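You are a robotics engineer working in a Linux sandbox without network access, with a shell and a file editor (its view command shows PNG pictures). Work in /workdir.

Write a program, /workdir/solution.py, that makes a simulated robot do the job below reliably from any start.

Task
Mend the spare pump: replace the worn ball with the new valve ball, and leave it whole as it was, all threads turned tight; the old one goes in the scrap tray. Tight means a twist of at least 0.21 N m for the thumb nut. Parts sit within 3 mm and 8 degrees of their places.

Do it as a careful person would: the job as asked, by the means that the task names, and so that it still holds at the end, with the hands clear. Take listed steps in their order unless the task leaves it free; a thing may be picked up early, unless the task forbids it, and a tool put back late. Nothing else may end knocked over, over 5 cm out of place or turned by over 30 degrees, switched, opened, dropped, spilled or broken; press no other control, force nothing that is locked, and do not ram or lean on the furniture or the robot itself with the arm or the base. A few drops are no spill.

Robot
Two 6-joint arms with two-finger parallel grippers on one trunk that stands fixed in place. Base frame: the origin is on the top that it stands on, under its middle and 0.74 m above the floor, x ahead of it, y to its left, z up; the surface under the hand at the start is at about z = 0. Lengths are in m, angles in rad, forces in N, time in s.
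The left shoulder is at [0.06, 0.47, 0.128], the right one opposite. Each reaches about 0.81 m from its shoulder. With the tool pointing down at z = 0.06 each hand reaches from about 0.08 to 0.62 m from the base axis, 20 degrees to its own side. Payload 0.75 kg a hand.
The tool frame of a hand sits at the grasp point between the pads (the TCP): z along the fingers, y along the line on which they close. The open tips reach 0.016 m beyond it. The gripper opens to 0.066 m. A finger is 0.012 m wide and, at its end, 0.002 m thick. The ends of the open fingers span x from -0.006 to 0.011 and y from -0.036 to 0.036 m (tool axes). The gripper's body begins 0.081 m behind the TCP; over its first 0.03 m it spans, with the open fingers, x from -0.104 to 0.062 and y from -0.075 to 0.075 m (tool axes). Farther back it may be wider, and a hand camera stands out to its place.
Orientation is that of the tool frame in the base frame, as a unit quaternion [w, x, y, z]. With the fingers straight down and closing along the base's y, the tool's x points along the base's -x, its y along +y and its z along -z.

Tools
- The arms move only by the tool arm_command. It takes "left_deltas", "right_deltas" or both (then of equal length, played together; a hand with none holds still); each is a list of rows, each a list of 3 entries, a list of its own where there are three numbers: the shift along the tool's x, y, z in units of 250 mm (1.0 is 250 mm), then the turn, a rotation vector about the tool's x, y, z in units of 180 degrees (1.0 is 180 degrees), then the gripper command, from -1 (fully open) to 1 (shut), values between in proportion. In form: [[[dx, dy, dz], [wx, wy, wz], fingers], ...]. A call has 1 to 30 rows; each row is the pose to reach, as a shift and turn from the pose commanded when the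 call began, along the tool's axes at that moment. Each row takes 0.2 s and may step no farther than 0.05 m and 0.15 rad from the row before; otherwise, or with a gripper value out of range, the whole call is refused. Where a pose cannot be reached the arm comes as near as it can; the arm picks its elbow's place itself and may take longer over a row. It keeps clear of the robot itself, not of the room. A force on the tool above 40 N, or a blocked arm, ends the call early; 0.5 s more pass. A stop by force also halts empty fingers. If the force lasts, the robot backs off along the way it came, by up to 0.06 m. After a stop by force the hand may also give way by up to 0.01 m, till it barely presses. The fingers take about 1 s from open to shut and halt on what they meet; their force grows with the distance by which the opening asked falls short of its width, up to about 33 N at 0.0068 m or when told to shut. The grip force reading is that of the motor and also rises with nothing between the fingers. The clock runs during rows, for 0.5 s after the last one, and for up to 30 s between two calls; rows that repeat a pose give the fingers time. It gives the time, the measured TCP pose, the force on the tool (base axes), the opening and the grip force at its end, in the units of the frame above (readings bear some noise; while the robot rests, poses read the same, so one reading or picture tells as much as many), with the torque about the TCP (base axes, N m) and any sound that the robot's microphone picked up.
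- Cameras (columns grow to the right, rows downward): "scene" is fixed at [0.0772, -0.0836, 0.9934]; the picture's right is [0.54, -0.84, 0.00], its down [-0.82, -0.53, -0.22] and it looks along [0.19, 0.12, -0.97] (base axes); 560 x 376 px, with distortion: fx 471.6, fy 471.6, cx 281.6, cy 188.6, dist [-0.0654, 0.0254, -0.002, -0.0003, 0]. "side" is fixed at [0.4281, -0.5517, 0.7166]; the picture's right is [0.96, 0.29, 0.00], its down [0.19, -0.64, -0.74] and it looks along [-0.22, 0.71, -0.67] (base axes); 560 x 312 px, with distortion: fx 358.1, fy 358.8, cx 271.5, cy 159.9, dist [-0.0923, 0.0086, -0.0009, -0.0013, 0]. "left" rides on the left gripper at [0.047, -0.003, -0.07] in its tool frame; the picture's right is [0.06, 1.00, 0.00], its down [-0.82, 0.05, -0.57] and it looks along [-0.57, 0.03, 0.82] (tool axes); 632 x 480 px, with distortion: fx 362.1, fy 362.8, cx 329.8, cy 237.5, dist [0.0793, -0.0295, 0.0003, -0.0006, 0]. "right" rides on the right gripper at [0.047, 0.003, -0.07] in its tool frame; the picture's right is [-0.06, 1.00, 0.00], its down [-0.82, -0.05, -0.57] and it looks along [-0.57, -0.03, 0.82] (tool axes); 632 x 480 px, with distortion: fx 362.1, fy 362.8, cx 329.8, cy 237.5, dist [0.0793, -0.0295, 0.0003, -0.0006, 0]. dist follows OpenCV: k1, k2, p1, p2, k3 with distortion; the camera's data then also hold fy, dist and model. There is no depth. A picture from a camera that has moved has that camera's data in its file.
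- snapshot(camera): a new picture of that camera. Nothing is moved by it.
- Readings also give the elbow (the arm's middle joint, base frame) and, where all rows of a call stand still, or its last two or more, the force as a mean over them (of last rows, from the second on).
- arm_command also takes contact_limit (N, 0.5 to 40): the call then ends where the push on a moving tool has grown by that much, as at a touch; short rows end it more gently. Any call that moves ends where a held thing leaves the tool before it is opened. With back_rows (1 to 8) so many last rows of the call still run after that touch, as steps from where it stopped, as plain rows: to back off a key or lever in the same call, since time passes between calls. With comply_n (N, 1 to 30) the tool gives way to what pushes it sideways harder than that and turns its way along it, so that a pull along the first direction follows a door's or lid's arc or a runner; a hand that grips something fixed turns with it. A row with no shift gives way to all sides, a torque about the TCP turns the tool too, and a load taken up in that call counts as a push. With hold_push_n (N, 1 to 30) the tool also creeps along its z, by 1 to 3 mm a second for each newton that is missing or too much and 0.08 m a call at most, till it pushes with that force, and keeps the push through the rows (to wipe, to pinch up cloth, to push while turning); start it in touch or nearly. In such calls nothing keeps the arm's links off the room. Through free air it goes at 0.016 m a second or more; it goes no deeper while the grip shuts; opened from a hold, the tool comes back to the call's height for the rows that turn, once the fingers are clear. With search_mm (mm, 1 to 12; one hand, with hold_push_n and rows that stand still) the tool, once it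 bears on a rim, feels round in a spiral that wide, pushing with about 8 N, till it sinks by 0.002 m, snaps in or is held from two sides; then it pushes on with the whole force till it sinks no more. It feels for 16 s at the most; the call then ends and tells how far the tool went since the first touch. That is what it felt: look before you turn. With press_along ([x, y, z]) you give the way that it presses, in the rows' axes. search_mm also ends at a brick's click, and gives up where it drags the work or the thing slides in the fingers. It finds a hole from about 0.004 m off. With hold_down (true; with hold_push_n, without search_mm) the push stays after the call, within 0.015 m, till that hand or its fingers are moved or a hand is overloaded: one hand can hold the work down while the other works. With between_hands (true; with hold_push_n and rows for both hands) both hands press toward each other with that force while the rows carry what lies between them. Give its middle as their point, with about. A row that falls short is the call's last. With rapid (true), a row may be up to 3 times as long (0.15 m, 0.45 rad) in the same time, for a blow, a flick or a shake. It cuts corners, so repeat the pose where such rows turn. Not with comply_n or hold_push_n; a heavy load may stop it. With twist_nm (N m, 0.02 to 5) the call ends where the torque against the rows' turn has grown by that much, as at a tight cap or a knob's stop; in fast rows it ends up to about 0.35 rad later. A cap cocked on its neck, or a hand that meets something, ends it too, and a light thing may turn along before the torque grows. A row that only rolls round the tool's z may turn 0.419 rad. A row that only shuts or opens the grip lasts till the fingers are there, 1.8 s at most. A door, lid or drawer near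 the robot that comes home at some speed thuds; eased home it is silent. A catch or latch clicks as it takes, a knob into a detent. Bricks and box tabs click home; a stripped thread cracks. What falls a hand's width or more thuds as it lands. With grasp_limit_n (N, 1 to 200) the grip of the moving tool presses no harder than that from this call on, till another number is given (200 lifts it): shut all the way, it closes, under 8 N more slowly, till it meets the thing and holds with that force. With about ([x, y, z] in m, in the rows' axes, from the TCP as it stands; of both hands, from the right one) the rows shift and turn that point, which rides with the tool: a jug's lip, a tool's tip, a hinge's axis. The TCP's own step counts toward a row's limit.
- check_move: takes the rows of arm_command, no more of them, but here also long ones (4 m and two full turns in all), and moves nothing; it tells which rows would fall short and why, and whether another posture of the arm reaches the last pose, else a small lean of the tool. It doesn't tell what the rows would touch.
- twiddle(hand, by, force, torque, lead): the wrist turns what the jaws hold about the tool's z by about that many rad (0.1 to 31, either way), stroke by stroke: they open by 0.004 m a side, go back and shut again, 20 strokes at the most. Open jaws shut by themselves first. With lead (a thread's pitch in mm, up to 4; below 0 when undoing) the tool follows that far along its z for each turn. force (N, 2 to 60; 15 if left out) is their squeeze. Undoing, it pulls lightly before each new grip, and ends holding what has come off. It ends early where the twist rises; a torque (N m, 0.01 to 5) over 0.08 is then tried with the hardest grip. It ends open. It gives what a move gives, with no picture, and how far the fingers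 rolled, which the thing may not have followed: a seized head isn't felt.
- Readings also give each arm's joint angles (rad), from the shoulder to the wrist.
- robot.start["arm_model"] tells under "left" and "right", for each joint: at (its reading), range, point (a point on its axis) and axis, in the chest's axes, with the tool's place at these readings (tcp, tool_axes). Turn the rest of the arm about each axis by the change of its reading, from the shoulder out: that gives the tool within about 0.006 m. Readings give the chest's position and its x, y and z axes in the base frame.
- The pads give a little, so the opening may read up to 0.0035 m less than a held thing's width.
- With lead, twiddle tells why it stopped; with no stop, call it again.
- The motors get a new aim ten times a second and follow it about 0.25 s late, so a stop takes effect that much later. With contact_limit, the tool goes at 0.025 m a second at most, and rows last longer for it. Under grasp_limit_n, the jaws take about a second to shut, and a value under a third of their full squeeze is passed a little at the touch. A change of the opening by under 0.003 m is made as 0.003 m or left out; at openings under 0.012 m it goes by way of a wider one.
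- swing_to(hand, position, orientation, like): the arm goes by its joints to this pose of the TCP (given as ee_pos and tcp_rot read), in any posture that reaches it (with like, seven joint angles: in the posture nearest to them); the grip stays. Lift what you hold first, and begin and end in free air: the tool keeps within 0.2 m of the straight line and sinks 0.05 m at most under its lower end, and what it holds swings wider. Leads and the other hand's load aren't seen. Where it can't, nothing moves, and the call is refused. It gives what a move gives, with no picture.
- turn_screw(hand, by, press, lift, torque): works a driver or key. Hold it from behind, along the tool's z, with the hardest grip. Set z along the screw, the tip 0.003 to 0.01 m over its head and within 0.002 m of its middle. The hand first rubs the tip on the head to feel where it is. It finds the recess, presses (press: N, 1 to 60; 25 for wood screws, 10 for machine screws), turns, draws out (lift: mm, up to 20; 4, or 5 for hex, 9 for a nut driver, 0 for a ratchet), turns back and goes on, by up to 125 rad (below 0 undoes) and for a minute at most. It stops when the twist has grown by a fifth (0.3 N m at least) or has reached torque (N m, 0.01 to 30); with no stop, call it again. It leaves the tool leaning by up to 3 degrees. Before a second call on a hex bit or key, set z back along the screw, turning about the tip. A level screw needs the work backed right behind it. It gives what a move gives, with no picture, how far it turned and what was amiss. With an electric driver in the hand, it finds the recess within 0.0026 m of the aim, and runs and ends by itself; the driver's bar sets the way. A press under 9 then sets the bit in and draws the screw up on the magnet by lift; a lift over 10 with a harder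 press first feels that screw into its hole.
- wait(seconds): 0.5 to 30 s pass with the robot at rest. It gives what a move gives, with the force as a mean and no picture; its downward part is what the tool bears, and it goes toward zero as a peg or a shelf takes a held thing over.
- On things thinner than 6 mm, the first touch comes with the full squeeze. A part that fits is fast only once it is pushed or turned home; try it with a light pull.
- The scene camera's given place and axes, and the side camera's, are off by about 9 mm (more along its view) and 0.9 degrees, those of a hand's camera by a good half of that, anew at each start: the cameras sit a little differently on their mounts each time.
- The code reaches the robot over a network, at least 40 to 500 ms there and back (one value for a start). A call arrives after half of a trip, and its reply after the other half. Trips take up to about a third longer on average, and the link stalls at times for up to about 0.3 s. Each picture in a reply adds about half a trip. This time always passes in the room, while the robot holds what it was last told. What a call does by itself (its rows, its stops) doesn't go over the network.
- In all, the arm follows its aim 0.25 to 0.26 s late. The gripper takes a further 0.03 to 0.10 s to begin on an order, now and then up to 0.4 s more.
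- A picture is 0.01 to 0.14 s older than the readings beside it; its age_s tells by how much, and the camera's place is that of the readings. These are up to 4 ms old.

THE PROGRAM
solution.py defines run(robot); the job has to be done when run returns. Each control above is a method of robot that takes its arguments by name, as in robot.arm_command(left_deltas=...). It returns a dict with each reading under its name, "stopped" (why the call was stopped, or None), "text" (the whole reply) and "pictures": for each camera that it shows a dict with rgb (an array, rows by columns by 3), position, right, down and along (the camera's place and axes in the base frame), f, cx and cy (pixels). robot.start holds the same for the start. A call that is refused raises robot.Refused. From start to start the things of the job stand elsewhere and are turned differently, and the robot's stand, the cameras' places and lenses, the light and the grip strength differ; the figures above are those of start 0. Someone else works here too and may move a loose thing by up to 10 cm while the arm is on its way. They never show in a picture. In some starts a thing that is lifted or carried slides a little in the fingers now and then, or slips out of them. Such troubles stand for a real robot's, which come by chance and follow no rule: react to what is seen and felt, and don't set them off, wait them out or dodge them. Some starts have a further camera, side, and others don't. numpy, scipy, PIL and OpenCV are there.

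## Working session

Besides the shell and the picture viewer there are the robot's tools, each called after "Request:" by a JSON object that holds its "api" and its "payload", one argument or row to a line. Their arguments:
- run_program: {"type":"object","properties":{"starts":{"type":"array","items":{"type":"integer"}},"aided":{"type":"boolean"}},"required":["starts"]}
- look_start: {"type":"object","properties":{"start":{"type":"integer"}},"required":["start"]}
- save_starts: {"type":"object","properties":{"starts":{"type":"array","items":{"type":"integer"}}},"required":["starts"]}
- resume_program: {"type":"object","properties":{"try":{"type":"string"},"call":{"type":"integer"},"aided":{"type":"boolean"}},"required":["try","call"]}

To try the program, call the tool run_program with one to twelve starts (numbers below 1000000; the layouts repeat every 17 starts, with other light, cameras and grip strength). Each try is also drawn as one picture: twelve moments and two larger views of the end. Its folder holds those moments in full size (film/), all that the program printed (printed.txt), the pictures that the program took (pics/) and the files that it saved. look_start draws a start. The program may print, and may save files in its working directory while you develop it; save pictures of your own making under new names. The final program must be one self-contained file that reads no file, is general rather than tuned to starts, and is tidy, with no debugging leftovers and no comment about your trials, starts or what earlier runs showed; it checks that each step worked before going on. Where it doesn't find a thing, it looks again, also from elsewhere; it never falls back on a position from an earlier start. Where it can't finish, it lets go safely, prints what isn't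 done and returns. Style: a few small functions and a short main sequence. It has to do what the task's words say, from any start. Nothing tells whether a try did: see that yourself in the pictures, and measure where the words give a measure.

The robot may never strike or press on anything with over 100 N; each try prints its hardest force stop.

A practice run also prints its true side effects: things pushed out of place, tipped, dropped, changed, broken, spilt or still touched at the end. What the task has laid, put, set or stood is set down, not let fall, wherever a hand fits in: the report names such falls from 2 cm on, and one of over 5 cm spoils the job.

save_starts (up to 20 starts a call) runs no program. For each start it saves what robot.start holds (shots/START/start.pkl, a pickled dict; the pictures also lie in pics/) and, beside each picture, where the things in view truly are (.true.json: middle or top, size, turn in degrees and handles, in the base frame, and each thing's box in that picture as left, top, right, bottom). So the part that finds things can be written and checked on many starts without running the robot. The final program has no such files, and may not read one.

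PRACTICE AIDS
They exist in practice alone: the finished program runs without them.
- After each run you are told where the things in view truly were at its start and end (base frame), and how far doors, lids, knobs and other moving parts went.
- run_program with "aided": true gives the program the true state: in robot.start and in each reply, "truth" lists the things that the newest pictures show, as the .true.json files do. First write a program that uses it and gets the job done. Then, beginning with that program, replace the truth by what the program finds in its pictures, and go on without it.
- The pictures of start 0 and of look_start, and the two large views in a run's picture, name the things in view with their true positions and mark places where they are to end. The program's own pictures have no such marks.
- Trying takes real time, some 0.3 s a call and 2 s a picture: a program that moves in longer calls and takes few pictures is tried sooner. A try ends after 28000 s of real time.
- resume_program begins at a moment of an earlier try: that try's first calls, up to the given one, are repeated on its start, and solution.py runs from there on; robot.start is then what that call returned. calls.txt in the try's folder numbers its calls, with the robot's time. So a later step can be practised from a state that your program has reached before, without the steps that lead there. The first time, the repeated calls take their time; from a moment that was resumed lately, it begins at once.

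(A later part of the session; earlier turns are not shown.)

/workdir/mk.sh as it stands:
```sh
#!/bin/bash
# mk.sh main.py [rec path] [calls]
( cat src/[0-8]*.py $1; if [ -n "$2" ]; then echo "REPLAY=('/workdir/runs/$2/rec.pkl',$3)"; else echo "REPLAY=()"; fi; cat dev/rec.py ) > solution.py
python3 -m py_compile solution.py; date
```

```bash
cd /workdir && cat src/40_arm.py src/50_scene.py src/60_bench.py
```

```text
# ---------------------------------------------------------------- the arms

WIDE, WRIST, LINKS, STRETCH, CRUISE = 0.066, 0.2, 0.606, 0.596, 0.225
BEND, ROLL, JUT = 2.14, 2.9, 0.022


def hand_points(opening):
    """Points on the fingers, the camera, the gripper's body and the wrist, in the tool frame."""
    finger = np.linspace([(8, 2, 16), (-3, 2, 16), (8, 0, 16), (-3, 0, 16)],
                         [(21, 34, -55), (-27, 34, -55), (21, 5, -55), (-27, 5, -55)], 8)
    finger = finger.reshape(-1, 3) + (0, opening / MM / 2, 0)
    boxes = (np.mgrid[25:72:3j, -22:22:3j, -58:-57], np.mgrid[-104:62:8j, -75:75:7j, -111:-81:2j],
             np.mgrid[-55:55:3j, -55:55:3j, -240:-140:4j])
    return np.vstack([finger, finger * (1, -1, 1), *(box.reshape(3, -1).T for box in boxes)]) * MM


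def lean_of(tool):
    """The turn that takes the fingers from straight down to their direction."""
    return unit(np.cross(-UP, tool[:3, 2])) * angle(-UP, tool[:3, 2])


class Arm:
    """One arm. aim is the commanded pose of its tool, read what the motors tell, tool where it truly is.

    load is the part in its fingers and hold that part's pose in the tool frame.
    """

    def __init__(self, robot, side):
        self.robot, self.side, self.sign = robot, side, 1 if side == "left" else -1
        self.shoulder = np.add(robot.start["arm_model"][side]["point"][1], robot.start["chest position"])
        self.mount = (pose((0.047, -0.0029 * self.sign, -0.07), (0, 0, -0.06 * self.sign))
                      @ pose(turn=(0, -np.radians(35), 0)) @ pose(turn=(0, 0, np.pi / 2)))
        self.home = downward(self.shoulder * (1, 0.9, 0) + (0.22, 0, 0.27))
        self.error = np.zeros((2, 3))
        self.opening, self.cast, self.load, self.hold = WIDE, None, None, np.eye(4)
        self.note(robot.start)
        self.aim, self.unsure, self.stops = self.read, True, 0

    def note(self, reply):
        turn = Rotation.from_quat(np.roll(reply[self.side + "_tcp_rot"], -1)).as_rotvec()
        self.read = pose(reply[self.side + "_ee_pos"], turn)
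        self.force = np.array(reply[self.side + "_force"])
        self.torque = np.array(reply[self.side + "_ft_torque"])
        self.width = reply[self.side + "_gripper_width"]
        self.joints = reply[self.side + "_joint angles"]
        self.stopped = "out of reach" if "out of reach" in reply["text"] else reply["stopped"]

    def bearing(self, place):
        return np.arctan2(place[1] - self.shoulder[1], place[0] - self.shoulder[0])

    def plane(self, frame):
        """The axes that turn with the arm; the error of the readings is kept in these."""
        return pose(turn=UP * self.bearing(frame[:3, 3]))[:3, :3]

    def error_at(self, frame):
        return (self.error @ self.plane(frame).T).ravel()

    @property
    def tool(self):
        return nudged(self.read, self.error_at(self.read))

    @tool.setter
    def tool(self, frame):
        self.error = gap(self.read, frame).reshape(2, 3) @ self.plane(frame)

    def posture(self, frame):
        """A tool pose as place, lean (2) and the wrist's roll from the middle of its range."""
        lean = lean_of(frame)
        roll = heading(pose(turn=-lean) @ frame) - self.bearing(frame[:3, 3])
        return np.r_[frame[:3, 3], lean[:2], (roll + np.pi) % (2 * np.pi) - np.pi]

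    def frame(self, posture):
        return nudged(downward(posture[:3], posture[5] + self.bearing(posture)), np.r_[0, 0, 0, posture[3:5], 0])

    def wrist(self, frame):
        return frame[:3, 3] - WRIST * frame[:3, 2] - self.shoulder

    def limits(self, frame):
        """The arm's stretch, how far its elbow juts out sideways, and the sizes of the wrist's three angles."""
        wrist = self.wrist(frame)
        slope, fold = np.arcsin(unit(wrist)[2]), np.arccos(min(1, size(wrist) / LINKS))
        forearm = pose(turn=UP * np.arctan2(wrist[1], wrist[0])) @ pose(turn=(0, np.pi / 2 + fold - slope, 0))
        jut = self.sign * unit(wrist[:2])[1] * min(0, np.cos(slope + fold)) * LINKS / 2
        return size(wrist), jut, *np.abs(Rotation.from_matrix((inv(forearm) @ frame)[:3, :3]).as_euler("ZYZ"))

    def strain(self, frame):
        """A cost for the wrist's roll and the arm's stretch, steep near the limits."""
        stretch, jut, *_ = self.limits(frame)
        return 0.3 * abs(self.posture(frame)[5]) + 8 * stretch + 300 * max(0, stretch - 0.58, jut - JUT)

    def reaches(self, goal):
        """Whether the arm gets to a tool pose clear of the mast and well within its limits."""
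        frame = nudged(goal, -self.error_at(goal))
        stretch, jut, twist, bend, roll = self.limits(frame)
        mast = size(np.linspace(self.shoulder, self.shoulder + self.wrist(frame), 20)[:, :2]).min()
        return (0.22 < stretch < STRETCH and jut < JUT and size(self.wrist(frame)[:2]) > 0.16 and mast > 0.075
                and twist < 1.25 and 0.3 < bend < BEND and max(roll, abs(self.posture(frame)[5])) < 2.7)

    def within_reach(self, frame):
        """The pose, shifted outward till the elbow stays in, and leaned as far as it takes to reach it."""
        axis = unit(np.cross(frame[:3, 2], frame[:3, 3] - self.shoulder))
        for _ in range(200):
            stretch, jut, _, bend, _ = self.limits(frame)
            if jut > JUT:
                frame = nudged(frame, self.plane(frame)[:, 0] * MM)
            elif stretch > STRETCH or bend > BEND:
                frame = nudged(frame, np.r_[0, 0, 0, 0.008 * axis])
            else:
                return frame
        raise Mishap(f"the {self.side} arm does not reach {frame[:3, 3].round(2)}")

    def path(self, start, goals):
        """Poses from start through the goals, each no more than a row from the last."""
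        frames = []
        for a, b in itertools.pairwise(map(self.posture, [start, *goals])):
            turn = size((b - a)[3:5]) + abs(b[5] + self.bearing(b) - a[5] - self.bearing(a))
            count = int(max(size((b - a)[:3]) / 0.04, turn / 0.13) + 0.999)
            frames += [self.within_reach(self.frame(p)) for p in np.linspace(a, b, count + 1)[1:]]
        return frames

    def send(self, changes, **options):
        """Play rows of shifts and turns in the tool's axes."""
        rows = [[list(change[:3] / 0.25), list(change[3:] / np.pi), 1 - 2 * self.opening / WIDE] for change in changes]
        self.note(self.robot.arm_command(**{self.side + "_deltas": rows}, **options))
        self.aim = self.aim @ pose(changes[-1][:3], changes[-1][3:])
        lag = gap(self.read, self.aim)
        if self.stopped or "hold_push_n" in options or size(lag[:3]) > 0.05 or size(lag[3:]) > 0.15:
            self.aim, self.unsure = self.read, True
        self.mind_load()

    def mind_load(self):
        """Keep track of the load; one that is gone has fallen about where the hand is."""
        if self.load:
            self.load.frame = self.tool @ self.hold
        if self.load and not self.holding():
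            self.load.lost = True
            raise Mishap(f"the {self.unload().name} slipped out of the fingers")

    def play(self, frames, **options):
        """Command these poses one after the other."""
        rows = [self.aim]
        for frame in frames:
            start, change = rows[-1], gap(rows[-1], frame)
            count = int(max(size(change[:3]) / 0.048, size(change[3:]) / 0.145)) + 1
            rows += [nudged(start, change * (k + 1) / count) for k in range(count)]
        for first in range(1, len(rows), 20):
            self.send([gap(np.eye(4), inv(self.aim) @ row) for row in rows[first:first + 20]], **options)
            if self.stopped:
                self.stops += 1
                raise (Mishap if self.stops < 4 else Trouble)(f"the {self.side} arm was stopped: {self.stopped}")

    def move(self, *goals):
        """Take the true tool through the goals; it comes to rest a few millimetres off."""
        self.play(self.path(self.aim, [nudged(goal, -self.error_at(goal)) for goal in goals]))

    def route(self, goal):
        """The corners of a way up, across and down, or straight to a goal close by; off the table it backs out."""
        away, start = gap(self.tool, goal), backed(self.tool, max(0, 0.085 - self.tool[2, 3]))
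        if size(away[:2]) < 0.02 and size(away[3:]) < 0.3:
            return self.tool, self.tool, goal
        height = CRUISE + 0.4 * self.hold[2, 3]
        return start, *(raised(frame, max(0, height - frame[2, 3])) for frame in (start, goal))

    def steady(self):
        """After a stop, a swing on the spot at home makes the commanded pose known again."""
        if self.unsure:
            turn = np.roll(Rotation.from_matrix(self.home[:3, :3]).as_quat(), 1)
            self.note(self.robot.swing_to(hand=self.side, position=list(self.home[:3, 3]), orientation=list(turn),
                                          like=list(self.joints)))
            self.aim, self.unsure = self.home, False

    def miss(self, goal):
        """How far the load, or the empty tool, is from where it would be with the tool at the goal."""
        return gap(self.tool @ self.hold, goal @ self.hold)

    def nudge(self, change):
        self.play([self.within_reach(nudged(self.aim @ self.hold, change) @ inv(self.hold))])

    def settle(self, goal, across, upright, tries):
        """Work off what the joints' friction has left between the tool and the goal; give way to what is in the way."""
        for _ in range(tries):
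            miss = self.miss(goal)
            st(self, 'settle ' + g6(miss))  #D
            if self.force[2] > 9:
                miss[2] = 4 * MM
                goal = raised(goal, self.tool[2, 3] + MM - goal[2, 3])
            elif size(miss[:2]) < across and abs(miss[2]) < upright or size(self.force) > 18:
                break
            self.nudge(miss * (0.8, 0.8, 0.8 * (abs(miss[2]) > upright / 2), 0.3, 0.3, 0.8))

    def lower(self, goal):
        """Sink to the goal in small steps; True where something bears the load before that."""
        free = self.force[2]
        for _ in range(40):
            miss, height = self.miss(goal), self.read[2, 3]
            if miss[2] > -1.5 * MM:
                break
            self.nudge(np.r_[miss[:2] * 0.7, -3 * MM, miss[3:] * 0.5])
            st(self, 'lower ' + g6(self.miss(goal)))  #D
            if height - self.read[2, 3] > 2 * MM:
                free = min(self.force[2], free + 1)
            if self.force[2] - max(free, 0) > 6:
                return True
        return False

    def lift(self, height):
        """Draw the load straight up in small steps; False where it is held fast."""
        start, aim = self.tool, self.aim
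        for _ in range(40):
            miss = self.miss(start)
            st(self, 'lift ' + g6(miss))  #D
            if -miss[2] > height:
                return True
            if self.force[2] < -12.5 - self.load.weight:
                break
            self.nudge(np.r_[miss[:2] * 0.7, 4 * MM if -miss[2] < 3 * MM else 7 * MM])
        self.play([aim])
        return False

    def grip(self, opening, **options):
        self.opening = opening
        self.send([np.zeros(6)], **options)

    def holding(self):
        return self.width > self.opening + 2 * MM

    def holds_straight(self):
        return not self.load.lost and angle(self.hold[:3, 2], -UP) < 0.28

    def unload(self):
        part, self.load, self.hold = self.load, None, np.eye(4)
        return part

    def roll_to(self, roll, shift=(0, 0, 0), **options):
        """Turn about the tool's own axis, shifting a little on the way."""
        turn = roll - self.posture(self.aim)[5]
        change = np.r_[shift @ self.aim[:3, :3], 0, 0, -turn]
        self.send(np.linspace(np.zeros(6), change, int(abs(turn) / 0.415) + 2)[1:], **options)

    def look(self):
        picture = Picture(self.robot.snapshot(camera=self.side)["pictures"][self.side], self.cast)
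        picture.frame = self.tool @ self.mount
        picture.blind = finger_mask(picture, self.mount, self.width)
        return picture

    def calibrate(self):
        """Learn how the camera sits on the hand, from the open fingers; against another background if need be."""
        for yaw in (0, -0.7, 0.7, -1.4):
            self.move(nudged(self.home, np.r_[0, 0, 0, UP * yaw * self.sign]))
            picture = Picture(self.robot.snapshot(camera=self.side)["pictures"][self.side])
            mount, share = camera_mount(picture, self.mount, self.width)
            say('mount', share)  #D
            if share > 0.65:
                self.mount, self.cast = mount, picture.cast
                return
        raise Trouble(f"the {self.side} hand's camera does not make out the fingers")


# ---------------------------------------------------------------- the table

CELL = 0.005
GRID = np.dstack(np.meshgrid(np.arange(-0.06, 0.66, CELL), np.arange(-0.6, 0.6, CELL), 0, indexing="ij"))


def bare_table(picture):
    """For each grid cell, how far the bare table reaches round it."""
    pixels = picture.shows_at(GRID)
    tone = sample(cv2.GaussianBlur(picture.tone, (0, 0), 1), pixels)
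    slope = np.hypot(*map(contrast, np.gradient(tone, axis=(0, 1))))
    even = (slope < max(0.018, 3 * np.median(slope))) & picture.clear(pixels)
    _, labels, stats, _ = cv2.connectedComponentsWithStats(cv2.medianBlur(even.astype(np.uint8), 3), connectivity=4)
    areas = np.r_[0, stats[1:, cv2.CC_STAT_AREA]]
    table = areas[labels] > areas.max() / 6
    return cv2.distanceTransform(np.pad(table, 1).astype(np.uint8), cv2.DIST_L2, 5)[1:-1, 1:-1] * CELL


def find_leaflet(picture):
    """The pose at which the leaflet's border is brighter inside than outside."""
    rise = unit(np.array([0.138, 0, 0.265]))
    border = [((-0.096, y, 0), rise) for y in np.linspace(-0.19, 0.19, 14)]
    border += [((-0.096, 0.21 * side, 0) + rise * up, (0, -side, 0))
               for side in (1, -1) for up in np.linspace(0.02, 0.2, 6)]
    points, inward = np.moveaxis(np.array(border), 1, 0)
    places = GRID[70::2, 60:-60:2].reshape(-1, 1, 3)
    grey = picture.tone.mean(2)
    best = []
    for yaw in np.radians(np.arange(-45, 46, 2)):
        inner, outer = (sample(grey, picture.shows_at(places + apply(pose(turn=UP * yaw), points + inward * step)))
                        for step in (0.007, -0.011))
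        score = (inner - outer).clip(-0.05, 0.08).mean(1)
        best.append((score.max(), pose(places[score.argmax(), 0], UP * yaw)))
    return max(best, key=lambda entry: entry[0])[1]


def find_slab(picture, marked, half_x, half_y, height):
    """The pose of a level rectangle that the marked pixels fill at a height, or None."""
    pixels = picture.shows_at(GRID + UP * height)
    evidence = np.float32((2 * sample(np.float32(marked), pixels) - 1) * picture.clear(pixels))
    offsets = GRID[:61, :61] - GRID[30, 30]
    best = [(0.3, None)]
    for yaw in np.radians(np.arange(-90, 90, 2)):
        out = (np.abs(apply(pose(turn=-UP * yaw), offsets)[..., :2]) - (half_x, half_y)).max(2)
        inside, wider = ((0.5 - (out - margin) / CELL).clip(0, 1) for margin in (0, 0.015))
        score = (cv2.filter2D(evidence, -1, inside, borderType=cv2.BORDER_CONSTANT)
                 - cv2.filter2D(evidence.clip(0), -1, wider - inside, borderType=cv2.BORDER_CONSTANT)) / inside.sum()
        best.append((score.max(), pose(GRID.reshape(-1, 3)[score.argmax()], UP * yaw)))
    return max(best, key=lambda entry: entry[0])[1]


def find_tray(picture):
    return find_slab(picture, coloured(picture, "red"), 0.045, 0.06, 0.02)


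def find_pump(picture):
    """The pose of the whole pump, from the manifold's plate with the nuts on it, or None."""
    whole = BODY + placed(MANIFOLD, pose(UP * DECK))
    whole += [solid for y in (STUD_Y, -STUD_Y) for solid in placed(NUT, pose((0, y, DECK + PLATE)))]
    frame = find_slab(picture, coloured(picture, "slate") | coloured(picture, "brass"), 0.027, 0.128, DECK + PLATE)
    if frame is None:
        return None
    leeway = 0.01, 0.01, 0.01, 0.005, 0.005, 0.1
    seen, _ = locate(picture, whole, inv(picture.frame) @ frame, leeway, 0.6, (4, 3, 2, 2))
    return None if seen is None else picture.frame @ seen


# ---------------------------------------------------------------- what the robot knows of the bench

LEANS = np.radians([0, 12, -12, 24, -24, 36, -36])
PAD, DEAR, BLOCKED = 9 * MM, 30, 220


class Part:
    """A loose part: place is where it belongs on the pump, frame where it is, unless it is lost.

    It is gripped waist above its origin; lifted by entry from its place, it is clear of its neighbours.
    tilts are the angles at which it can come to rest.
    """

    def __init__(self, name, shape, colour, y, z, waist, width, entry, tilts=(), weight=0.0):
        self.name, self.shape, self.colour, self.weight = name, shape, colour, weight
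        self.waist, self.width, self.entry = waist * MM, width * MM, entry * MM
        self.shut, self.open = self.width - 10 * MM, self.width + 14 * MM
        self.place, self.tilts = pose((0, y, z)), np.radians(tilts)
        self.middle = UP * np.vstack([solid.corners for solid in shape])[:, 2].mean()
        self.frame, self.fitted, self.lost = self.place, True, shape is BALL

    def solids(self):
        return placed(self.shape, self.frame)

    def bottom(self, frame):
        return min(apply(frame, solid.corners)[:, 2].min() for solid in self.shape)

    def yaws(self, frame):
        """The turns about the upright that leave the part at this pose looking the same."""
        return np.radians(np.arange(-180, 180, 15 if self.shape is not MANIFOLD and abs(frame[2, 2]) > 0.97 else 180))

    def grasps(self):
        """Tool poses that have the part between the pads and clear what it rests on, each with a cost."""
        waist, floor, points = apply(self.frame, UP * self.waist), self.bottom(self.frame), hand_points(self.open)
        for yaw, lean in itertools.product(self.yaws(self.frame), LEANS):
            tool = backed(downward(waist, heading(self.frame) + yaw) @ pose(turn=(0, lean, 0)), PAD)
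            tool = raised(tool, max(0, floor + 2.5 * MM - apply(tool, points)[:, 2].min()))
            if self.shape is BALL:
                yield tool, 6 * abs(lean)
            elif not (lean and self.fitted):
                yield tool, 30 * angle(-tool[:3, 2], self.frame[:3, 2])

    def placings(self, frame, hold):
        """Tool poses that stand the part, held like that, at a pose or as near to upright as can be, with costs."""
        floor = self.bottom(frame)
        for yaw, lean in itertools.product(self.yaws(frame), LEANS if self.shape is BALL else [0]):
            tool = frame @ pose(turn=UP * yaw) @ pose(turn=(0, lean, 0)) @ inv(hold)
            excess = unit(lean_of(tool)) * max(0, size(lean_of(tool)) - LEANS.max())
            tool = nudged(tool @ hold, np.r_[0, 0, 0, -excess]) @ inv(hold)
            cost = 6 * abs(lean) + abs(yaw) * (15 if self.shape is MANIFOLD else 4 * (self.shape is CAGE))
            yield raised(tool, floor - self.bottom(tool @ hold)), cost


class Bench:
    """The arms, the pump with its parts and the things round it."""

    def __init__(self, robot):
        self.robot = robot
        self.arms = [Arm(robot, side) for side in ("left", "right")]
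        self.nuts = [Part(name, NUT, "brass", y, DECK + PLATE, 17, 27, 15, (68, 90, 180))
                     for name, y in (("left nut", STUD_Y), ("right nut", -STUD_Y))]
        self.cages = [Part(name, CAGE, "white", y, DECK + COLLAR, 20, 34, 23, (90, 180))
                      for name, y in (("cage", -SEAT_Y), ("other cage", SEAT_Y))]
        self.manifold = Part("manifold", MANIFOLD, "slate", 0, DECK, 57, 30, 38, (27, 95), weight=5)
        self.worn_ball = Part("worn ball", BALL, "wood", -SEAT_Y, DECK + 20 * MM, 2, 22, 3)
        self.new_ball = Part("new ball", BALL, "green", -SEAT_Y, DECK + 20 * MM, 0, 22, 3)
        self.new_ball.fitted = False
        self.parts = [*self.nuts, *self.cages, self.manifold, self.worn_ball, self.new_ball]
        self.pump = self.tray = self.rest = self.leaflet = self.room = self.headroom = None
        self.scene_error = np.zeros(3)
        self.attempt, self.chosen, self.failed = 0, np.eye(4), []

    def assembly(self, but=None):
        """The pump as it stands now."""
        if self.pump is None:
            return []
        return sum((part.solids() for part in self.parts if part.fitted and not part.lost and part is not but),
                   placed(BODY, self.pump))

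    def obstacles(self, but=None):
        things = [(WALLS, self.pump), (LEAFLET, self.leaflet), (TRAY, self.tray), (REST, self.rest)]
        things += [(part.shape, part.frame) for part in self.parts
                   if not (part.fitted or part.lost or part is but or self.holder(part))]
        return sum((placed(*thing) for thing in things if thing[1] is not None), ROBOT + self.assembly(but))

    def holder(self, part):
        return next((arm for arm in self.arms if arm.load is part), None)

    def clearances(self, arm, tools):
        """The room that a hand and its load have at each of some poses."""
        load = placed(arm.load.shape, arm.hold) if arm.load else []
        points = np.vstack([hand_points(WIDE), *(solid.corners for solid in load)])
        points = np.array([apply(tool, points) for tool in tools])
        return np.min([solid.distances(points) for solid in self.obstacles()], (0, 2))

    def travel(self, arm, goal):
        """Take a hand to a pose, by a detour where the straight way is narrower than its ends."""
        out, up, over = arm.route(goal)
        room = self.clearances(arm, [up, *arm.path(up, [over])])
        detour = np.array([0.17, 0.2 * arm.sign, max(up[2, 3], over[2, 3])])
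        narrow = bool(room.min() < min(0.04, room[0], room[-1]) - 0.015)
        if narrow: say('DROP detour', room.min())  #D
        arm.move(out, up, *[downward(detour, arm.bearing(detour))] * narrow, over, goal)

    def make_way(self, arm=None):
        """Take the arms home, all but one."""
        for other in self.arms:
            if other is not arm:
                if size(gap(other.tool, other.home)[:3]) > 0.05:
                    self.travel(other, other.home)
                other.steady()

    def visit(self, arm, goal):
        self.make_way(arm)
        self.travel(arm, goal)

    def overview(self, camera="scene"):
        """A picture from a fixed camera, with the arms out of the way."""
        self.make_way()
        picture = Picture(self.robot.snapshot(camera=camera)["pictures"][camera])
        picture.frame = nudged(picture.frame, -self.scene_error * (camera == "scene"))
        return picture

    def stand_pump(self, frame):
        self.pump = pose(frame[:3, 3] * (1, 1, 0), UP * heading(frame))
        for part in self.parts:
            part.frame = self.pump @ part.place

    def sight(self, arm, picture, leeway=(0.008, 0.05)):
        """Learn from the hand's picture of the pump where the tool truly is."""
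        seen, _ = locate(picture.without(arm.load.solids() if arm.load else []),
                         placed(self.assembly(), inv(arm.tool)), inv(arm.mount), np.repeat(leeway, 3))
        if seen is None:
            raise Mishap(f"the {arm.side} hand's camera does not make out the pump")
        arm.tool = arm.tool @ inv(arm.mount @ seen)
        picture.frame = arm.tool @ arm.mount
        arm.mind_load()
        say('err', arm.side, g6(arm.error.ravel()))  #D

    def ways(self, part, options, arms):
        """For (tool pose, cost) options, the (cost, arm, tool pose) within reach.

        Lack of room adds to the cost, and so does likeness to a pose that has failed.
        """
        ways = [(cost, arm, tool) for tool, cost in options for arm in arms
                if arm.reaches(tool) and arm.reaches(backed(tool, 0.04))]
        if not ways:
            raise Mishap(f"no hand reaches the place for the {part.name}")
        hand = hand_points(part.open)
        points = np.array([apply(tool, hand) for _, _, tool in ways])
        room = np.min([solid.distances(points) for solid in self.obstacles(part)], 0)
        extras = np.sum(np.exp(-room / (7 * MM)) + 10 * (room < MM), 1)
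        extras += 45 * np.exp(-room[:, hand[:, 2] < -0.05].min(1).clip(-4 * MM) / (5 * MM))
        return [(cost + extra + arm.strain(backed(tool, part.entry + 0.03))
                 + sum(12 * np.exp(-size(gap(tool, other) * np.repeat((20, 5), 3))) for other in self.failed), arm, tool)
                for (cost, arm, tool), extra in zip(ways, extras)]

    def prices(self, part, frame):
        """What it costs each arm to put a part at a pose, more than it costs the better one."""
        ways = self.ways(part, part.placings(frame, inv(downward(UP * (part.waist + PAD)))), self.arms)
        costs = {arm: min([way[0] for way in ways if way[1] is arm], default=np.inf) for arm in self.arms}
        return {arm: min(cost - min(costs.values()), DEAR) for arm, cost in costs.items()}

    def choose(self, part, options, prices):
        """The best arm and tool pose among the options; prices tells which arms may serve, and at what cost."""
        cost, arm, tool = min(self.ways(part, options, prices), key=lambda way: way[0] + prices[way[1]])
        self.chosen = tool
        if cost > BLOCKED:
            raise Mishap(f"there is no room for a hand round the {part.name}")
        say('plan', part.name, arm.side, round(cost, 1), np.degrees(arm.posture(tool)[3:]).round())  #D
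        return arm, tool

    def favour(self, *arms):
        return {arm: 0 if arm in arms else DEAR for arm in self.arms}
```

```bash
cd /workdir && cat src/70_find.py; cat dev/m1.py dev/rec.py
```

```text
# ---------------------------------------------------------------- finding things

def views(bench):
    """Pictures of the table, from the fixed cameras and then from the hands."""
    for camera in ("scene", "side"):
        if camera in bench.robot.start["pictures"]:
            yield bench.overview(camera)
    for arm, y in itertools.product(bench.arms, (0.25, 0.1)):
        bench.visit(arm, downward((0.19, y * arm.sign, 0.29)))
        yield arm.look()


def look_round(bench, finder, name):
    for picture in views(bench):
        frame = finder(picture)
        if frame is not None:
            return frame
    raise Mishap(f"the {name} is nowhere to be seen")


def take_stock(bench):
    """Note where the things round the pump are and how much room the bare table has; returns the picture."""
    picture = bench.overview()
    bench.leaflet = find_leaflet(picture)
    picture = picture.without(placed(LEAFLET, bench.leaflet) + bench.assembly(), 1)
    bench.tray = find_tray(picture)
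    bench.rest = find_slab(picture, coloured(picture, "wood"), 0.02, 0.075, 0.01)
    ball = bench.new_ball
    if ball.lost and not bench.holder(ball):
        for place in patches(picture, ball.colour, BALL_RADIUS, 1.5, 10)[:1]:
            ball.frame, ball.lost = pose(place), False
    tall = [solid for solid in bench.obstacles() if solid.corners[:, 2].min() < 0.08 < solid.corners[:, 2].max()]
    bench.headroom = np.min([solid.distances(GRID + UP * 0.08) for solid in tall], 0)
    bench.room = np.minimum(bare_table(picture.without(bench.obstacles(), 0)), size(GRID - ball.frame[:3, 3]) - 0.045)
    return picture


def find(bench, ball):
    """Set up the cameras and find the pump, the things round it and the new ball."""
    bench.make_way()
    for arm in bench.arms:
        arm.calibrate()
    seen = look_round(bench, find_pump, "pump")
    bench.stand_pump(seen)
    arm = bench.arms[bench.attempt % 2]
    bench.visit(arm, bench.pump @ downward((0, arm.sign * STUD_Y, CRUISE)))
    bench.sight(arm, arm.look(), (0.02, 0.06))
    bench.stand_pump(nudged(bench.pump, -arm.error_at(arm.read)[:3]))
    arm.error[0, :2] = 0
    bench.scene_error += gap(bench.pump, seen)[:3]
    take_stock(bench)
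    if ball.lost:
        hover(bench, ball)


def leeway_of(part, shift, tilt):
    return [shift] * 3 + ([1e-4] * 3 if part.shape is BALL else [tilt, tilt, 0.1 if part.shape is MANIFOLD else 1e-4])


def merit(part, frame, share):
    """How well a part fits at a pose, from the share of its edges that were found; less if it dips into the table."""
    return share + 10 * min(0, part.bottom(frame))


def measure(picture, part, frame, shift, tilt):
    """A part's pose from a picture (or None), sought round the given one, and its merit."""
    seen, share = locate(picture, part.shape, inv(picture.frame) @ frame, leeway_of(part, shift, tilt))
    return (None, 0.0) if seen is None else (picture.frame @ seen, merit(part, picture.frame @ seen, share))


def traces(bench, picture, part):
    """Poses, on the table or on the pump's deck, at which a picture shows something of a part's colour and size."""
    for level in (0, DECK + 0.004, DECK + 0.018):
        if part.shape is MANIFOLD:
            frames = [find_slab(picture, coloured(picture, part.colour), 0.027, 0.128, level + PLATE)]
        else:
            frames = [pose(place * (1, 1, 0)) for place in patches(picture, part.colour, level + 0.018, 1.2, 20)[:8]]
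        for frame in frames:
            if frame is not None and (not level or np.all(np.abs((inv(bench.pump) @ frame)[:2, 3]) < (0.04, 0.14))):
                yield raised(frame, level)


def resting_poses(part, spot):
    """The ways in which a part may lie at a spot."""
    for tilt in (0, *part.tilts):
        step = 360 if abs(np.cos(tilt)) > 0.99 else 180 if part.shape is MANIFOLD else 30
        for yaw in np.radians(np.arange(0, 360, step)):
            frame = pose(turn=UP * yaw) @ pose(turn=(0, tilt, 0)) @ pose(-part.middle)
            yield spot @ raised(frame, -part.bottom(frame))


def footing(part, frame):
    """The spot on which a part rests at a pose."""
    return pose((*apply(frame, part.middle)[:2], part.bottom(frame)), UP * heading(frame))


def plausible(bench, picture, part, frame):
    """Whether a part can be at a pose, and the picture has its colour there."""
    middle = apply(frame, part.middle)
    room = min(solid.distances(middle) for solid in placed(BODY, bench.pump))
    return room > -5 * MM and middle[0] > GRID[0, 0, 0] and looks(picture, placed(part.shape, frame), part.colour)


def recognise(bench, picture, part, hints):
    """The pose at which a picture shows a part, however it lies; or None. hints are spots worth a try."""
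    twins = [other for other in bench.parts if other is not part and not other.lost and other.shape is part.shape]
    picture = picture.without(sum((twin.solids() for twin in twins), placed(LEAFLET, bench.leaflet)))
    maps, best = edge_maps(picture), (0.5, None)

    def edges(eye):
        return outline(part.shape, eye)

    for spot in (*hints, *traces(bench, picture, part)):
        distance = size(gap(picture.frame, spot)[:3])
        reach = int(70 if part.shape is MANIFOLD else min(70, 8 / distance))
        for frame in resting_poses(part, spot) if distance < 0.52 else ():
            for guess in shifted_guesses(picture, maps, edges, inv(picture.frame) @ frame, reach, 1):
                seen, share = fit_edges(picture, edges, guess, leeway_of(part, 0.005, 0.14), (reach // 5, 5, 3, 2, 2))
                DEBUG(picture, part.shape, seen, share, None)  #D
                share *= picture.clear(picture.pixels(apply(seen, edges(inv(seen)[:3, 3])[0]))).mean() ** 0.3
                score = merit(part, picture.frame @ seen, share)
                if share > 0.62 and score > best[0] and plausible(bench, picture, part, picture.frame @ seen):
                    best = score, picture.frame @ seen
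    say('recognised', part.name, best[0])  #D
    return best[1]


def lookout(bench, place):
    """An arm and a tool pose from which its camera sees a place, or None."""
    arms = sorted(bench.arms, key=lambda arm: size(arm.shoulder - place))
    for back, roll, arm in itertools.product((0.04, 0.12), (0, 0.8, -0.8, 1.6, -1.6, 2.4, -2.4), arms):
        tool = downward(place * (1, 1, 0) + UP * CRUISE, arm.bearing(place) + roll) @ pose((back, 0, 0))
        if arm.reaches(tool) and bench.clearances(arm, [tool])[0] > 0.03:
            return arm, tool
    return None


def whereabouts(bench, part):
    """Poses at which a part may be: the last known one, then whatever a search in widening circles turns up."""
    last = part.frame[:3, 3]
    if not part.lost:
        yield part.frame
    hints = traces(bench, take_stock(bench).without(bench.obstacles(), 0), part)
    sweep = map(pose, GRID[24:120:26, 20::25].reshape(-1, 3))
    hints, sweep = (sorted(spots, key=lambda spot: size(spot[:3, 3] - last)) for spots in (hints, sweep))
    on_pump = [raised(footing(part, bench.pump @ part.place), part.entry * share) for share in (0, 0.5, 0.9)]
    for arm, tool in filter(None, (lookout(bench, spot[:3, 3]) for spot in (pose(last), *hints[:2], *sweep))):
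        arm.opening = WIDE
        bench.visit(arm, tool)
        frame = recognise(bench, arm.look(), part, hints[:2] + on_pump)
        cmp('found', bench, part, frame)  #D
        if frame is not None:
            yield frame


def gauge(picture, part, frame):
    """The pose of a part at rest, sought round the given one and, if it is loose, end for end as well; or None."""
    standing = frame[2, 2] > 0.99 and frame[2, 3] < 0.03
    leeway = (0.003, 0.015) if part.fitted else (0.01, 0.025 if standing else 0.12)
    frame, score = measure(picture, part, frame, *leeway)
    if frame is None or part.fitted or np.pi not in part.tilts:
        return frame
    other, rival = measure(picture, part, frame @ pose(2 * part.middle, (0, np.pi, 0)), *leeway)
    say('flip', round(score, 2), round(rival, 2))  #D
    return other if rival > score + 0.06 else frame


def spot(bench, arm, part, tolerance=0.015):
    """Look at a part and note where it is; returns the picture if that is about where it was thought to be."""
    picture, expected = arm.look(), part.frame
    if part.fitted:
        bench.sight(arm, picture)
    frame = None if part.lost else gauge(picture, part, expected)
    if frame is None:
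        part.fitted, part.lost = False, True
        frame = recognise(bench, picture, part, [footing(part, expected)])
        frame = None if frame is None else gauge(picture, part, frame)
    cmp('spot', bench, part, frame)  #D
    if frame is None:
        return None
    part.frame, part.lost = frame, False
    return picture if size(gap(expected, frame)[:3]) < tolerance and expected[:3, 2] @ frame[:3, 2] > 0.9 else None


def hover(bench, part, prices=None):
    """Find a part and bring an open hand over it; returns the arm, its grasp in the part's frame and a picture."""
    for frame in whereabouts(bench, part):
        part.frame = frame
        for _ in range(3):
            arm, tool = bench.choose(part, part.grasps(), prices or bench.favour())
            grasp = inv(part.frame) @ tool
            arm.opening = part.open
            bench.visit(arm, backed(tool, 0.06))
            picture = spot(bench, arm, part)
            if picture:
                return arm, grasp, picture
            if part.lost:
                break
    raise Trouble(f"the {part.name} is nowhere to be seen")


def check_hold(arm):
    """See how the load sits in the fingers, and mark it as lost if that does not show; returns the picture."""
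    part, picture = arm.load, arm.look()
    between = copy.copy(picture)
    between.blind = picture.blind * (part.shape is MANIFOLD)
    for swing in (0, 0.3, -0.3, 0.7, -0.7):
        guess = arm.tool @ pose(UP * PAD, (0, swing, 0)) @ pose(-UP * PAD) @ arm.hold
        frame, _ = measure(between, part, guess, 0.003, 0.06)
        part.lost = frame is None
        if not part.lost:
            say('hold', g6(gap(arm.hold, inv(arm.tool) @ frame)), (inv(arm.tool) @ frame)[:3, 2:].T.ravel())  #D
            part.frame, arm.hold = frame, inv(arm.tool) @ frame
            break
    if part.shape is BALL:
        arm.hold[:3, :3] = downward(UP)[:3, :3]
    return picture


def single_out(bench, ball):
    """Look down into both cages and note which of them holds the ball that is not green."""
    redness = []
    for cage in reversed(bench.cages):
        picture = hover(bench, cage)[2]
        inside = picture.mask(cage.solids()[1:2]) & picture.mask(placed(BALL, raised(cage.frame, 12 * MM)))
        redness.append(np.median(picture.hue[inside > 0, 0]))
    say('redness', redness)  #D
    if not abs(redness[0] - redness[1]) > 0.25:
        raise Mishap("the worn ball cannot be told from the sound one")
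    if redness[0] > redness[1]:
        for part in (*bench.cages, ball, bench.new_ball):
            part.place[1, 3] *= -1
    for part in (*bench.cages, ball):
        part.frame, part.fitted, part.lost = bench.pump @ part.place, True, False


def red_round(picture, frame, margin):
    """Whether what shows within so many pixels of a ball at this pose is the tray's red."""
    ball = placed(BALL, frame)
    picture = picture.without(ball)
    ring = (picture.mask(ball, margin) > 0) & (picture.blind == 0)
    say('red', ring.sum(), coloured(picture, "red")[ring].mean())  #D
    return ring.any() and coloured(picture, "red")[ring].mean() > 0.7


# ---------------------------------------------------------------- the job

def withdraw(bench):
    """Open the fingers that hold no load and take the arms out of the way."""
    for arm in bench.arms:
        if not arm.load and arm.holding():
            arm.grip(min(WIDE, arm.width + 12 * MM))
    bench.make_way()


def persist(bench, step, part):
    """Do a step, starting it afresh after a mishap."""
    bench.failed = []
    for attempt in range(8):
        bench.attempt = attempt
        try:
            if attempt:
                withdraw(bench)
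            return step(bench, part)
        except (Mishap, bench.robot.Refused) as mishap:
            print(f"Mishap: {mishap}.")
            bench.failed.append(bench.chosen)
            say('MISHAP', mishap)  #D
    raise Trouble("a step failed again and again")


def clear_hands(bench):
    """Put down whatever is still held and withdraw."""
    for arm in bench.arms:
        with contextlib.suppress(Trouble, bench.robot.Refused):
            if arm.load:
                park(bench, arm)
    with contextlib.suppress(Trouble, bench.robot.Refused):
        withdraw(bench)


def run(robot):
    bench = Bench(robot)
    cage = bench.cages[0]
    steps = [(find, bench.new_ball), *((take_off, nut) for nut in bench.nuts), (take_off, bench.manifold),
             (single_out, bench.worn_ball), (take_off, cage), (scrap, bench.worn_ball),
             (put_on, bench.new_ball), (put_on, cage), (put_on, bench.manifold),
             *((screw_on, nut) for nut in (*bench.nuts, bench.nuts[0]))]
    try:
        while steps:
            persist(bench, *steps[0])
            steps.pop(0)
        print("The pump is mended.")
    except (Trouble, robot.Refused) as trouble:
        undone = "; ".join(f"{step.__name__.replace('_', ' ')} the {part.name}" for step, part in steps)
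        print(f"Stopped: {trouble}. Not done: {undone}.")
    clear_hands(bench)


import pickle, os, time, traceback, zlib
np.set_printoptions(precision=4, suppress=True, linewidth=200)
def v(x,n=1): return ','.join(f'{a:.{n}f}' for a in x)
def g6(d): return f"{v(d[:3]*1000)} {v(np.degrees(d[3:]))}"
class Rec:
    def __init__(s, robot, replay=None, upto=0):
        s.robot=robot; s.Refused=getattr(robot,'Refused',KeyError); s.n=0; s.t=0; s.old=[]; s.upto=upto
        if replay:
            f=open(replay,'rb')
            while True:
                try: s.old.append(pickle.load(f))
                except EOFError: break
        s.start=s.old[0] if s.old else robot.start
        s.f=open('rec.pkl' if robot else os.devnull,'wb'); pickle.dump(s.start,s.f); s.truth=s.start.get('truth')
    def __getattr__(s,name):
        def call(**kw):
            s.n+=1
            if s.n<=s.upto:
                n0,kw0,r=s.old[s.n]
                assert n0==name,(s.n,n0,name)
            else:
                try: r=getattr(s.robot,name)(**kw)
                except s.Refused as e:
                    s.n-=1; print('REFUSED',name,e); raise
            pickle.dump((name,kw,r),s.f); s.f.flush()
            s.t=r.get('time',s.t)
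            if 'truth' in r: s.truth=r['truth']
            if name!='snapshot':
                extra=[l for l in r['text'].split('\n') if not l.startswith(('left_','right_','chest','time','left joints','right joints','truth'))]
                if extra and s.n>s.upto*bool(s.robot): say(name,extra)
            return r
        return call
def say(*a):
    print(f'#{REC.n} {REC.t}',*a,file=LOGF,flush=True)
_run=run
def run(robot):
    global REC,LOGF
    LOGF=open('log.txt','w') if robot else None
    REC=Rec(robot,*REPLAY); t=time.time()
    try: _run(REC)
    except Exception: say(traceback.format_exc()); print(traceback.format_exc().split("\n")[-2])
    print('wall',round(time.time()-t),'cpu',round(time.process_time()), time.strftime('%X'))

def DEBUG(picture,shape,found,share,information): say('fit',len(shape),round(float(share),2))
def st(a,tag=''): say(tag,a.side[0],f'z{a.tool[2,3]*1000:.1f}','lag',v(gap(a.aim,a.read)[:3]*1000,0),'f',v(a.force,0),'tq',a.torque[2],'w',round(a.width*1000,1))
def tr(*names): say([(t['name'],t['centre'],t['yaw'],t['tilt']) for t in REC.truth or [] if 'centre' in t and any(n in t['name'] for n in names)])
def cmp(tag,bench,part,frame):
    if frame is None: return say(tag,part.name,'NOT SEEN')
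    rel=inv(bench.pump)@frame; txt=f"{(rel[:3,3]*1000).round(1)} tilt {np.degrees(rel[:2,2]).round(1)} yaw {np.degrees(heading(rel)):.1f}"
    if REC.truth:
        c=[t for t in REC.start['truth'] if t['name']=='manifold'][0]['centre']; c=np.array([c[0],c[1],0])
        T=[(np.array(t['centre'])-c,t['tilt']) for t in REC.truth if 'centre' in t and part.name.split()[-1]==t['name'].split()[-1]]
        if T: t=min(T,key=lambda t:size(t[0]-rel[:3,3])); txt+=f" true {(t[0]*1000).round()} {t[1]}"
    say(tag,part.name,txt)
```

```bash
cd /workdir && cat src/80_steps.py
```

```text
# ---------------------------------------------------------------- handling parts

def reach_for(bench, part, prices):
    """Bring the open fingers round a part, looking at it on the way; returns the arm."""
    for _ in range(4):
        arm, grasp, _ = hover(bench, part, prices)
        arm.move(backed(part.frame @ grasp, 0.035))
        if spot(bench, arm, part, 0.008):
            arm.settle(backed(part.frame @ grasp, 0.02), 2 * MM, 5 * MM, 6)
            arm.settle(backed(part.frame @ grasp, 0.008), 2 * MM, 5 * MM, 2)
            arm.settle(part.frame @ grasp, MM, 1.5 * MM, 7)
            if (part.fitted or spot(bench, arm, part, 0.005)) and size(arm.miss(part.frame @ grasp)[:3]) < 5 * MM:
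                return arm
        bench.failed.append(bench.chosen)
        arm.move(backed(arm.tool, 0.06))
    raise Mishap(f"the hand does not get to the {part.name}")


def lift_off(arm, part):
    """Grip a part and draw it clear of the pump; False where it is held fast."""
    arm.grip(part.shut, grasp_limit_n=200)
    st(arm, 'grip')  #D
    if abs(arm.width - part.width + 2 * MM) > 3.7 * MM:
        raise Mishap(f"the fingers did not get hold of the {part.name}")
    arm.load, arm.hold, part.fitted = part, inv(arm.tool) @ part.frame, False
    if part.frame[2, 3] > DECK / 2 and not arm.lift(part.place[2, 3] + part.entry + 2 * MM - part.frame[2, 3]):
        arm.unload().fitted = True
    return not part.fitted


def pick_up(bench, part, prices):
    """Get a part into a hand, unless it is in one, and see how it is held; returns the arm."""
    if not bench.holder(part) and not lift_off(reach_for(bench, part, prices), part):
        raise Mishap(f"the {part.name} is stuck")
    check_hold(bench.holder(part))
    return bench.holder(part)


def let_go(arm):
    """Open the fingers round the load and draw back."""
    part = arm.unload()
    arm.nudge(UP * 2.5 * MM)
    arm.grip(part.open)
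    st(arm, 'open')  #D
    arm.move(backed(arm.tool, 0.06))


def carry(bench, arm, frame, height):
    """Take the load to a height above a pose; returns the pose as turned to suit the hand."""
    tool = bench.choose(arm.load, arm.load.placings(frame, arm.hold), {arm: 0})[1]
    bench.visit(arm, raised(tool, height))
    return tool @ arm.hold


def set_down(arm, frame):
    """Put the load down by touch at a pose just below it."""
    part, tool = arm.load, frame @ inv(arm.hold)
    arm.settle(raised(tool, 0.012), 3 * MM, 5 * MM, 3)
    if not arm.lower(raised(tool, -0.025)):
        raise Mishap(f"nothing bears the {part.name}")
    let_go(arm)
    part.frame = pose((*part.frame[:2, 3], part.bottom(frame) - part.bottom(np.eye(4))), UP * heading(part.frame))


def free_place(bench, part, arms=None, helpers=()):
    """The arm and the pose on the bare table that suit a part best; any helpers have to reach it too."""
    arms = arms or [arm for arm, price in bench.prices(part, bench.pump @ part.place).items() if price < 3]
    askew = any(arm.load is part and not arm.holds_straight() for arm in arms)
    room, manifold, best = np.minimum(bench.room, bench.headroom - (0.09 if askew else 0.04)), bench.manifold, []
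    if manifold.fitted and part is not manifold:
        kept = free_place(bench, manifold)[1]
        room = np.minimum(room, MANIFOLD[0].at(kept).distances(GRID))
    for yaw in np.radians(np.arange(-90, 91, 15)) if part is manifold else [0]:
        end = np.int32(np.round(np.array([np.cos(yaw), -np.sin(yaw)]) * 21 * (part is manifold)))
        line = cv2.line(np.zeros((43, 43), np.uint8), (21 - end).tolist(), (21 + end).tolist(), 1)
        spare = cv2.erode(room, line) - (0.055 if part is manifold else 0.045)
        for arm in arms:
            spans = np.array([size(GRID[..., :2] - each.shoulder[:2]) for each in (arm, *helpers)])
            score = (np.minimum(3 * spare, 0.2 * spare).clip(max=0.006)
                     - 0.07 * size(GRID - bench.pump[:3, 3] - (0, arm.sign * 0.2, 0))
                     - (np.abs(spans - 0.38) - 0.12).clip(0).max(0) * (0.3 if helpers else 1)
                     - 0.004 * abs(yaw) - 0.1 * size(arm.shoulder - apply(bench.pump, part.place[:3, 3])))
            best.append((score.max(), arm, pose(GRID.reshape(-1, 3)[score.argmax()], UP * yaw)))
            best[-1] += (spare.ravel()[score.argmax()],)  #D
    say('free', part.name, [(e[1].side, e[2][:2, 3], round(np.degrees(heading(e[2]))), round(e[3], 3)) for e in [max(best, key=lambda entry: entry[0])]])  #D
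    arm, frame = max(best, key=lambda entry: entry[0])[1:3]
    return arm, raised(frame, -part.bottom(frame))


def park(bench, arm, helpers=()):
    """Stand the load on a free place on the table; one that is held askew comes to rest as it may."""
    part = arm.load
    frame = carry(bench, arm, free_place(bench, part, [arm], helpers)[1], 0.035)
    check_hold(arm)
    part.lost = not arm.holds_straight()
    set_down(arm, frame)
    spot(bench, arm, part)
    if part.lost:
        raise Mishap(f"the {part.name} is not where it was put")
    take_stock(bench)


def fetch(bench, part, frame):
    """Get a part straight into a hand that can put it at a pose; returns the arm."""
    prices = bench.prices(part, frame)
    for _ in range(4):
        arm = pick_up(bench, part, prices)
        if prices[arm] < DEAR and arm.holds_straight():
            return arm
        park(bench, arm, bench.arms if prices[arm] >= DEAR else ())
    raise Mishap(f"no hand gets a good grip on the {part.name}")


def take_off(bench, part):
    """Take a part off the pump and stand it on the table."""
    if part.shape is NUT and part.fitted:
        unscrew(bench, part)
    park(bench, pick_up(bench, part, bench.favour(free_place(bench, part)[0])))


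def scrap(bench, ball):
    """Lay a ball in the scrap tray."""
    for _ in range(4):
        if not (ball.fitted or bench.holder(ball)) and red_round(hover(bench, ball)[2], ball.frame, 11):
            return
        bench.tray = look_round(bench, find_tray, "scrap tray")
        target = raised(bench.tray, 4 * MM + BALL_RADIUS)
        arm = fetch(bench, ball, target)
        frame = carry(bench, arm, target, 0.045)
        if red_round(check_hold(arm).without(ball.solids()), frame, 40):
            set_down(arm, frame)
    raise Mishap(f"the {ball.name} is not in the scrap tray")


def line_up(bench, arm):
    """Bring the load just above its place on the pump; returns the pose that it is to have there.

    The manifold hides the pump from the hand's camera, so it is held a little aside for the first look.
    """
    part = arm.load
    frame = carry(bench, arm, bench.pump @ part.place, part.entry + 0.028 + 4 * MM * part.weight)
    if part.shape is MANIFOLD:
        arm.nudge(arm.tool[:3, 0] * (-0.028, -0.028, 0))
    bench.sight(arm, check_hold(arm), (0.004, 0.03))
    for height in (0.015, 0.006):
        goal = raised(frame, part.entry + height) @ inv(arm.hold)
        if not arm.holds_straight():
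            break
        arm.nudge(arm.miss(goal) * (1, 1, 0, 1, 1, 1))
        arm.lower(goal)
        with contextlib.suppress(Mishap):
            bench.sight(arm, check_hold(arm), (0.002, 0.01))
        cmp('held', bench, part, arm.tool @ arm.hold)  #D
    if not arm.holds_straight():
        raise Mishap(f"the {part.name} has shifted in the fingers")
    return frame


def insert(bench, arm, short):
    """Lower the load into its place on the pump, or to that far short of it, and let go."""
    part, frame = arm.load, line_up(bench, arm)
    arm.lower(raised(frame, short - 0.008) @ inv(arm.hold))
    for feel in (False, True, True, None):
        if (arm.tool @ arm.hold)[2, 3] < frame[2, 3] + short + 2.8 * MM:
            return let_go(arm)
        if feel:
            arm.send(np.zeros((5, 6)), hold_push_n=5, search_mm=4)
        check_hold(arm)
        cmp('stuck', bench, part, arm.tool @ arm.hold)  #D
    raise Mishap(f"the {part.name} does not go into its place")


def inspect(bench, part, short):
    """See that a part sits in its place, or no more than that far short of it."""
    hover(bench, part, bench.favour(min(bench.arms, key=lambda arm: size(gap(arm.tool, part.frame)[:3]))))
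    off = gap(bench.pump @ part.place, part.frame)
    part.fitted = bool(part.fitted and size(off[:2]) < 2.2 * MM and -3.5 * MM < off[2] < short + 3.5 * MM
                       and angle(part.frame[:3, 2], UP) < 0.06)
    if not part.fitted:
        raise Mishap(f"the {part.name} does not sit in its place")


def put_on(bench, part, short=0.0):
    """Bring a part to its place on the pump, or that far short of it."""
    if not part.fitted:
        insert(bench, fetch(bench, part, bench.pump @ part.place), short)
        part.frame, part.fitted, part.lost = raised(bench.pump @ part.place, short), True, False
    inspect(bench, part, short)


# ---------------------------------------------------------------- the nuts

def stroke(arm, nut, way, squeeze, **options):
    """Turn a nut by the wrist's whole range: off (way 1) or on (way -1)."""
    arm.grip(nut.width + 10 * MM)
    miss = apply(nut.frame, UP * (nut.waist + PAD)) - arm.tool[:3, 3]
    st(arm, 'loose ' + str((miss * 1000).round(1)))  #D
    if size(miss * (1, 1, 0.5)) > MM:
        arm.nudge(miss / 2)
    arm.roll_to(-way * ROLL)
    if arm.stopped:
        raise Mishap(f"the hand cannot turn round the {nut.name}")
    arm.grip(nut.shut, grasp_limit_n=squeeze)
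    arm.roll_to(way * ROLL, way * PITCH * UP, **options)
    st(arm, 'stroke')  #D
    height = nut.frame[2, 3] + (arm.posture(arm.read)[5] + way * ROLL) / (2 * np.pi) * PITCH
    nut.frame[2, 3] = np.clip(height, nut.place[2, 3], nut.place[2, 3] + THREAD)


def unscrew(bench, nut):
    """Turn a nut till it lifts off its stud."""
    arm = reach_for(bench, nut, bench.favour(bench.arms[bench.nuts.index(nut)]))
    for _ in range(12):
        stroke(arm, nut, 1, 200)
        if nut.frame[2, 3] - nut.place[2, 3] > THREAD - 0.6 * MM and lift_off(arm, nut):
            return
    raise Mishap(f"the {nut.name} does not come off")


def tighten(arm, nut):
    """Turn a nut on in small steps with the hardest grip; True once the twist is well above what counts as tight."""
    arm.grip(nut.width + 10 * MM)
    arm.roll_to(0.5)
    arm.grip(nut.shut, grasp_limit_n=200)
    twists = [0.0]
    for _ in range(20):
        arm.roll_to(arm.posture(arm.aim)[5] - 0.03)
        twists.append(arm.torque[2])
        if np.mean(twists[-2:]) > 1.7 * TIGHT or len(twists) > 8 and max(twists) < TIGHT / 2:
            break
    say('tight', np.array(twists))  #D
    return np.convolve(twists, (0.5, 0.5)).max() > 1.35 * TIGHT


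def screw_on(bench, nut):
    """Set a nut on its stud, run it down with a light grip and turn it tight."""
    put_on(bench, nut, THREAD)
    arm = reach_for(bench, nut, bench.favour(bench.arms[bench.nuts.index(nut)]))
    for _ in range(11):
        stroke(arm, nut, -1, 10 + 5 * bench.attempt, twist_nm=0.1)
        if arm.stopped and tighten(arm, nut):
            break
    else:
        raise Mishap(f"the {nut.name} does not get tight")
    arm.grip(nut.open)
    arm.move(backed(arm.tool, 0.06))
    inspect(bench, nut, THREAD)
    if nut.frame[2, 3] > nut.place[2, 3] + 0.55 * THREAD:
        take_off(bench, nut)
        raise Mishap(f"the {nut.name} jammed before it was home")
```

```bash
cd /workdir && ./mk.sh dev/m1.py && grep -c DROP solution.py && tail -5 solution.py | cut -c1-100
```

```text
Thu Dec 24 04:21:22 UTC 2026
1
    if REC.truth:
        c=[t for t in REC.start['truth'] if t['name']=='manifold'][0]['centre']; c=np.array([c[0],c[
        T=[(np.array(t['centre'])-c,t['tilt']) for t in REC.truth if 'centre' in t and part.name.spl
        if T: t=min(T,key=lambda t:size(t[0]-rel[:3,3])); txt+=f" true {(t[0]*1000).round()} {t[1]}"
    say(tag,part.name,txt)
```

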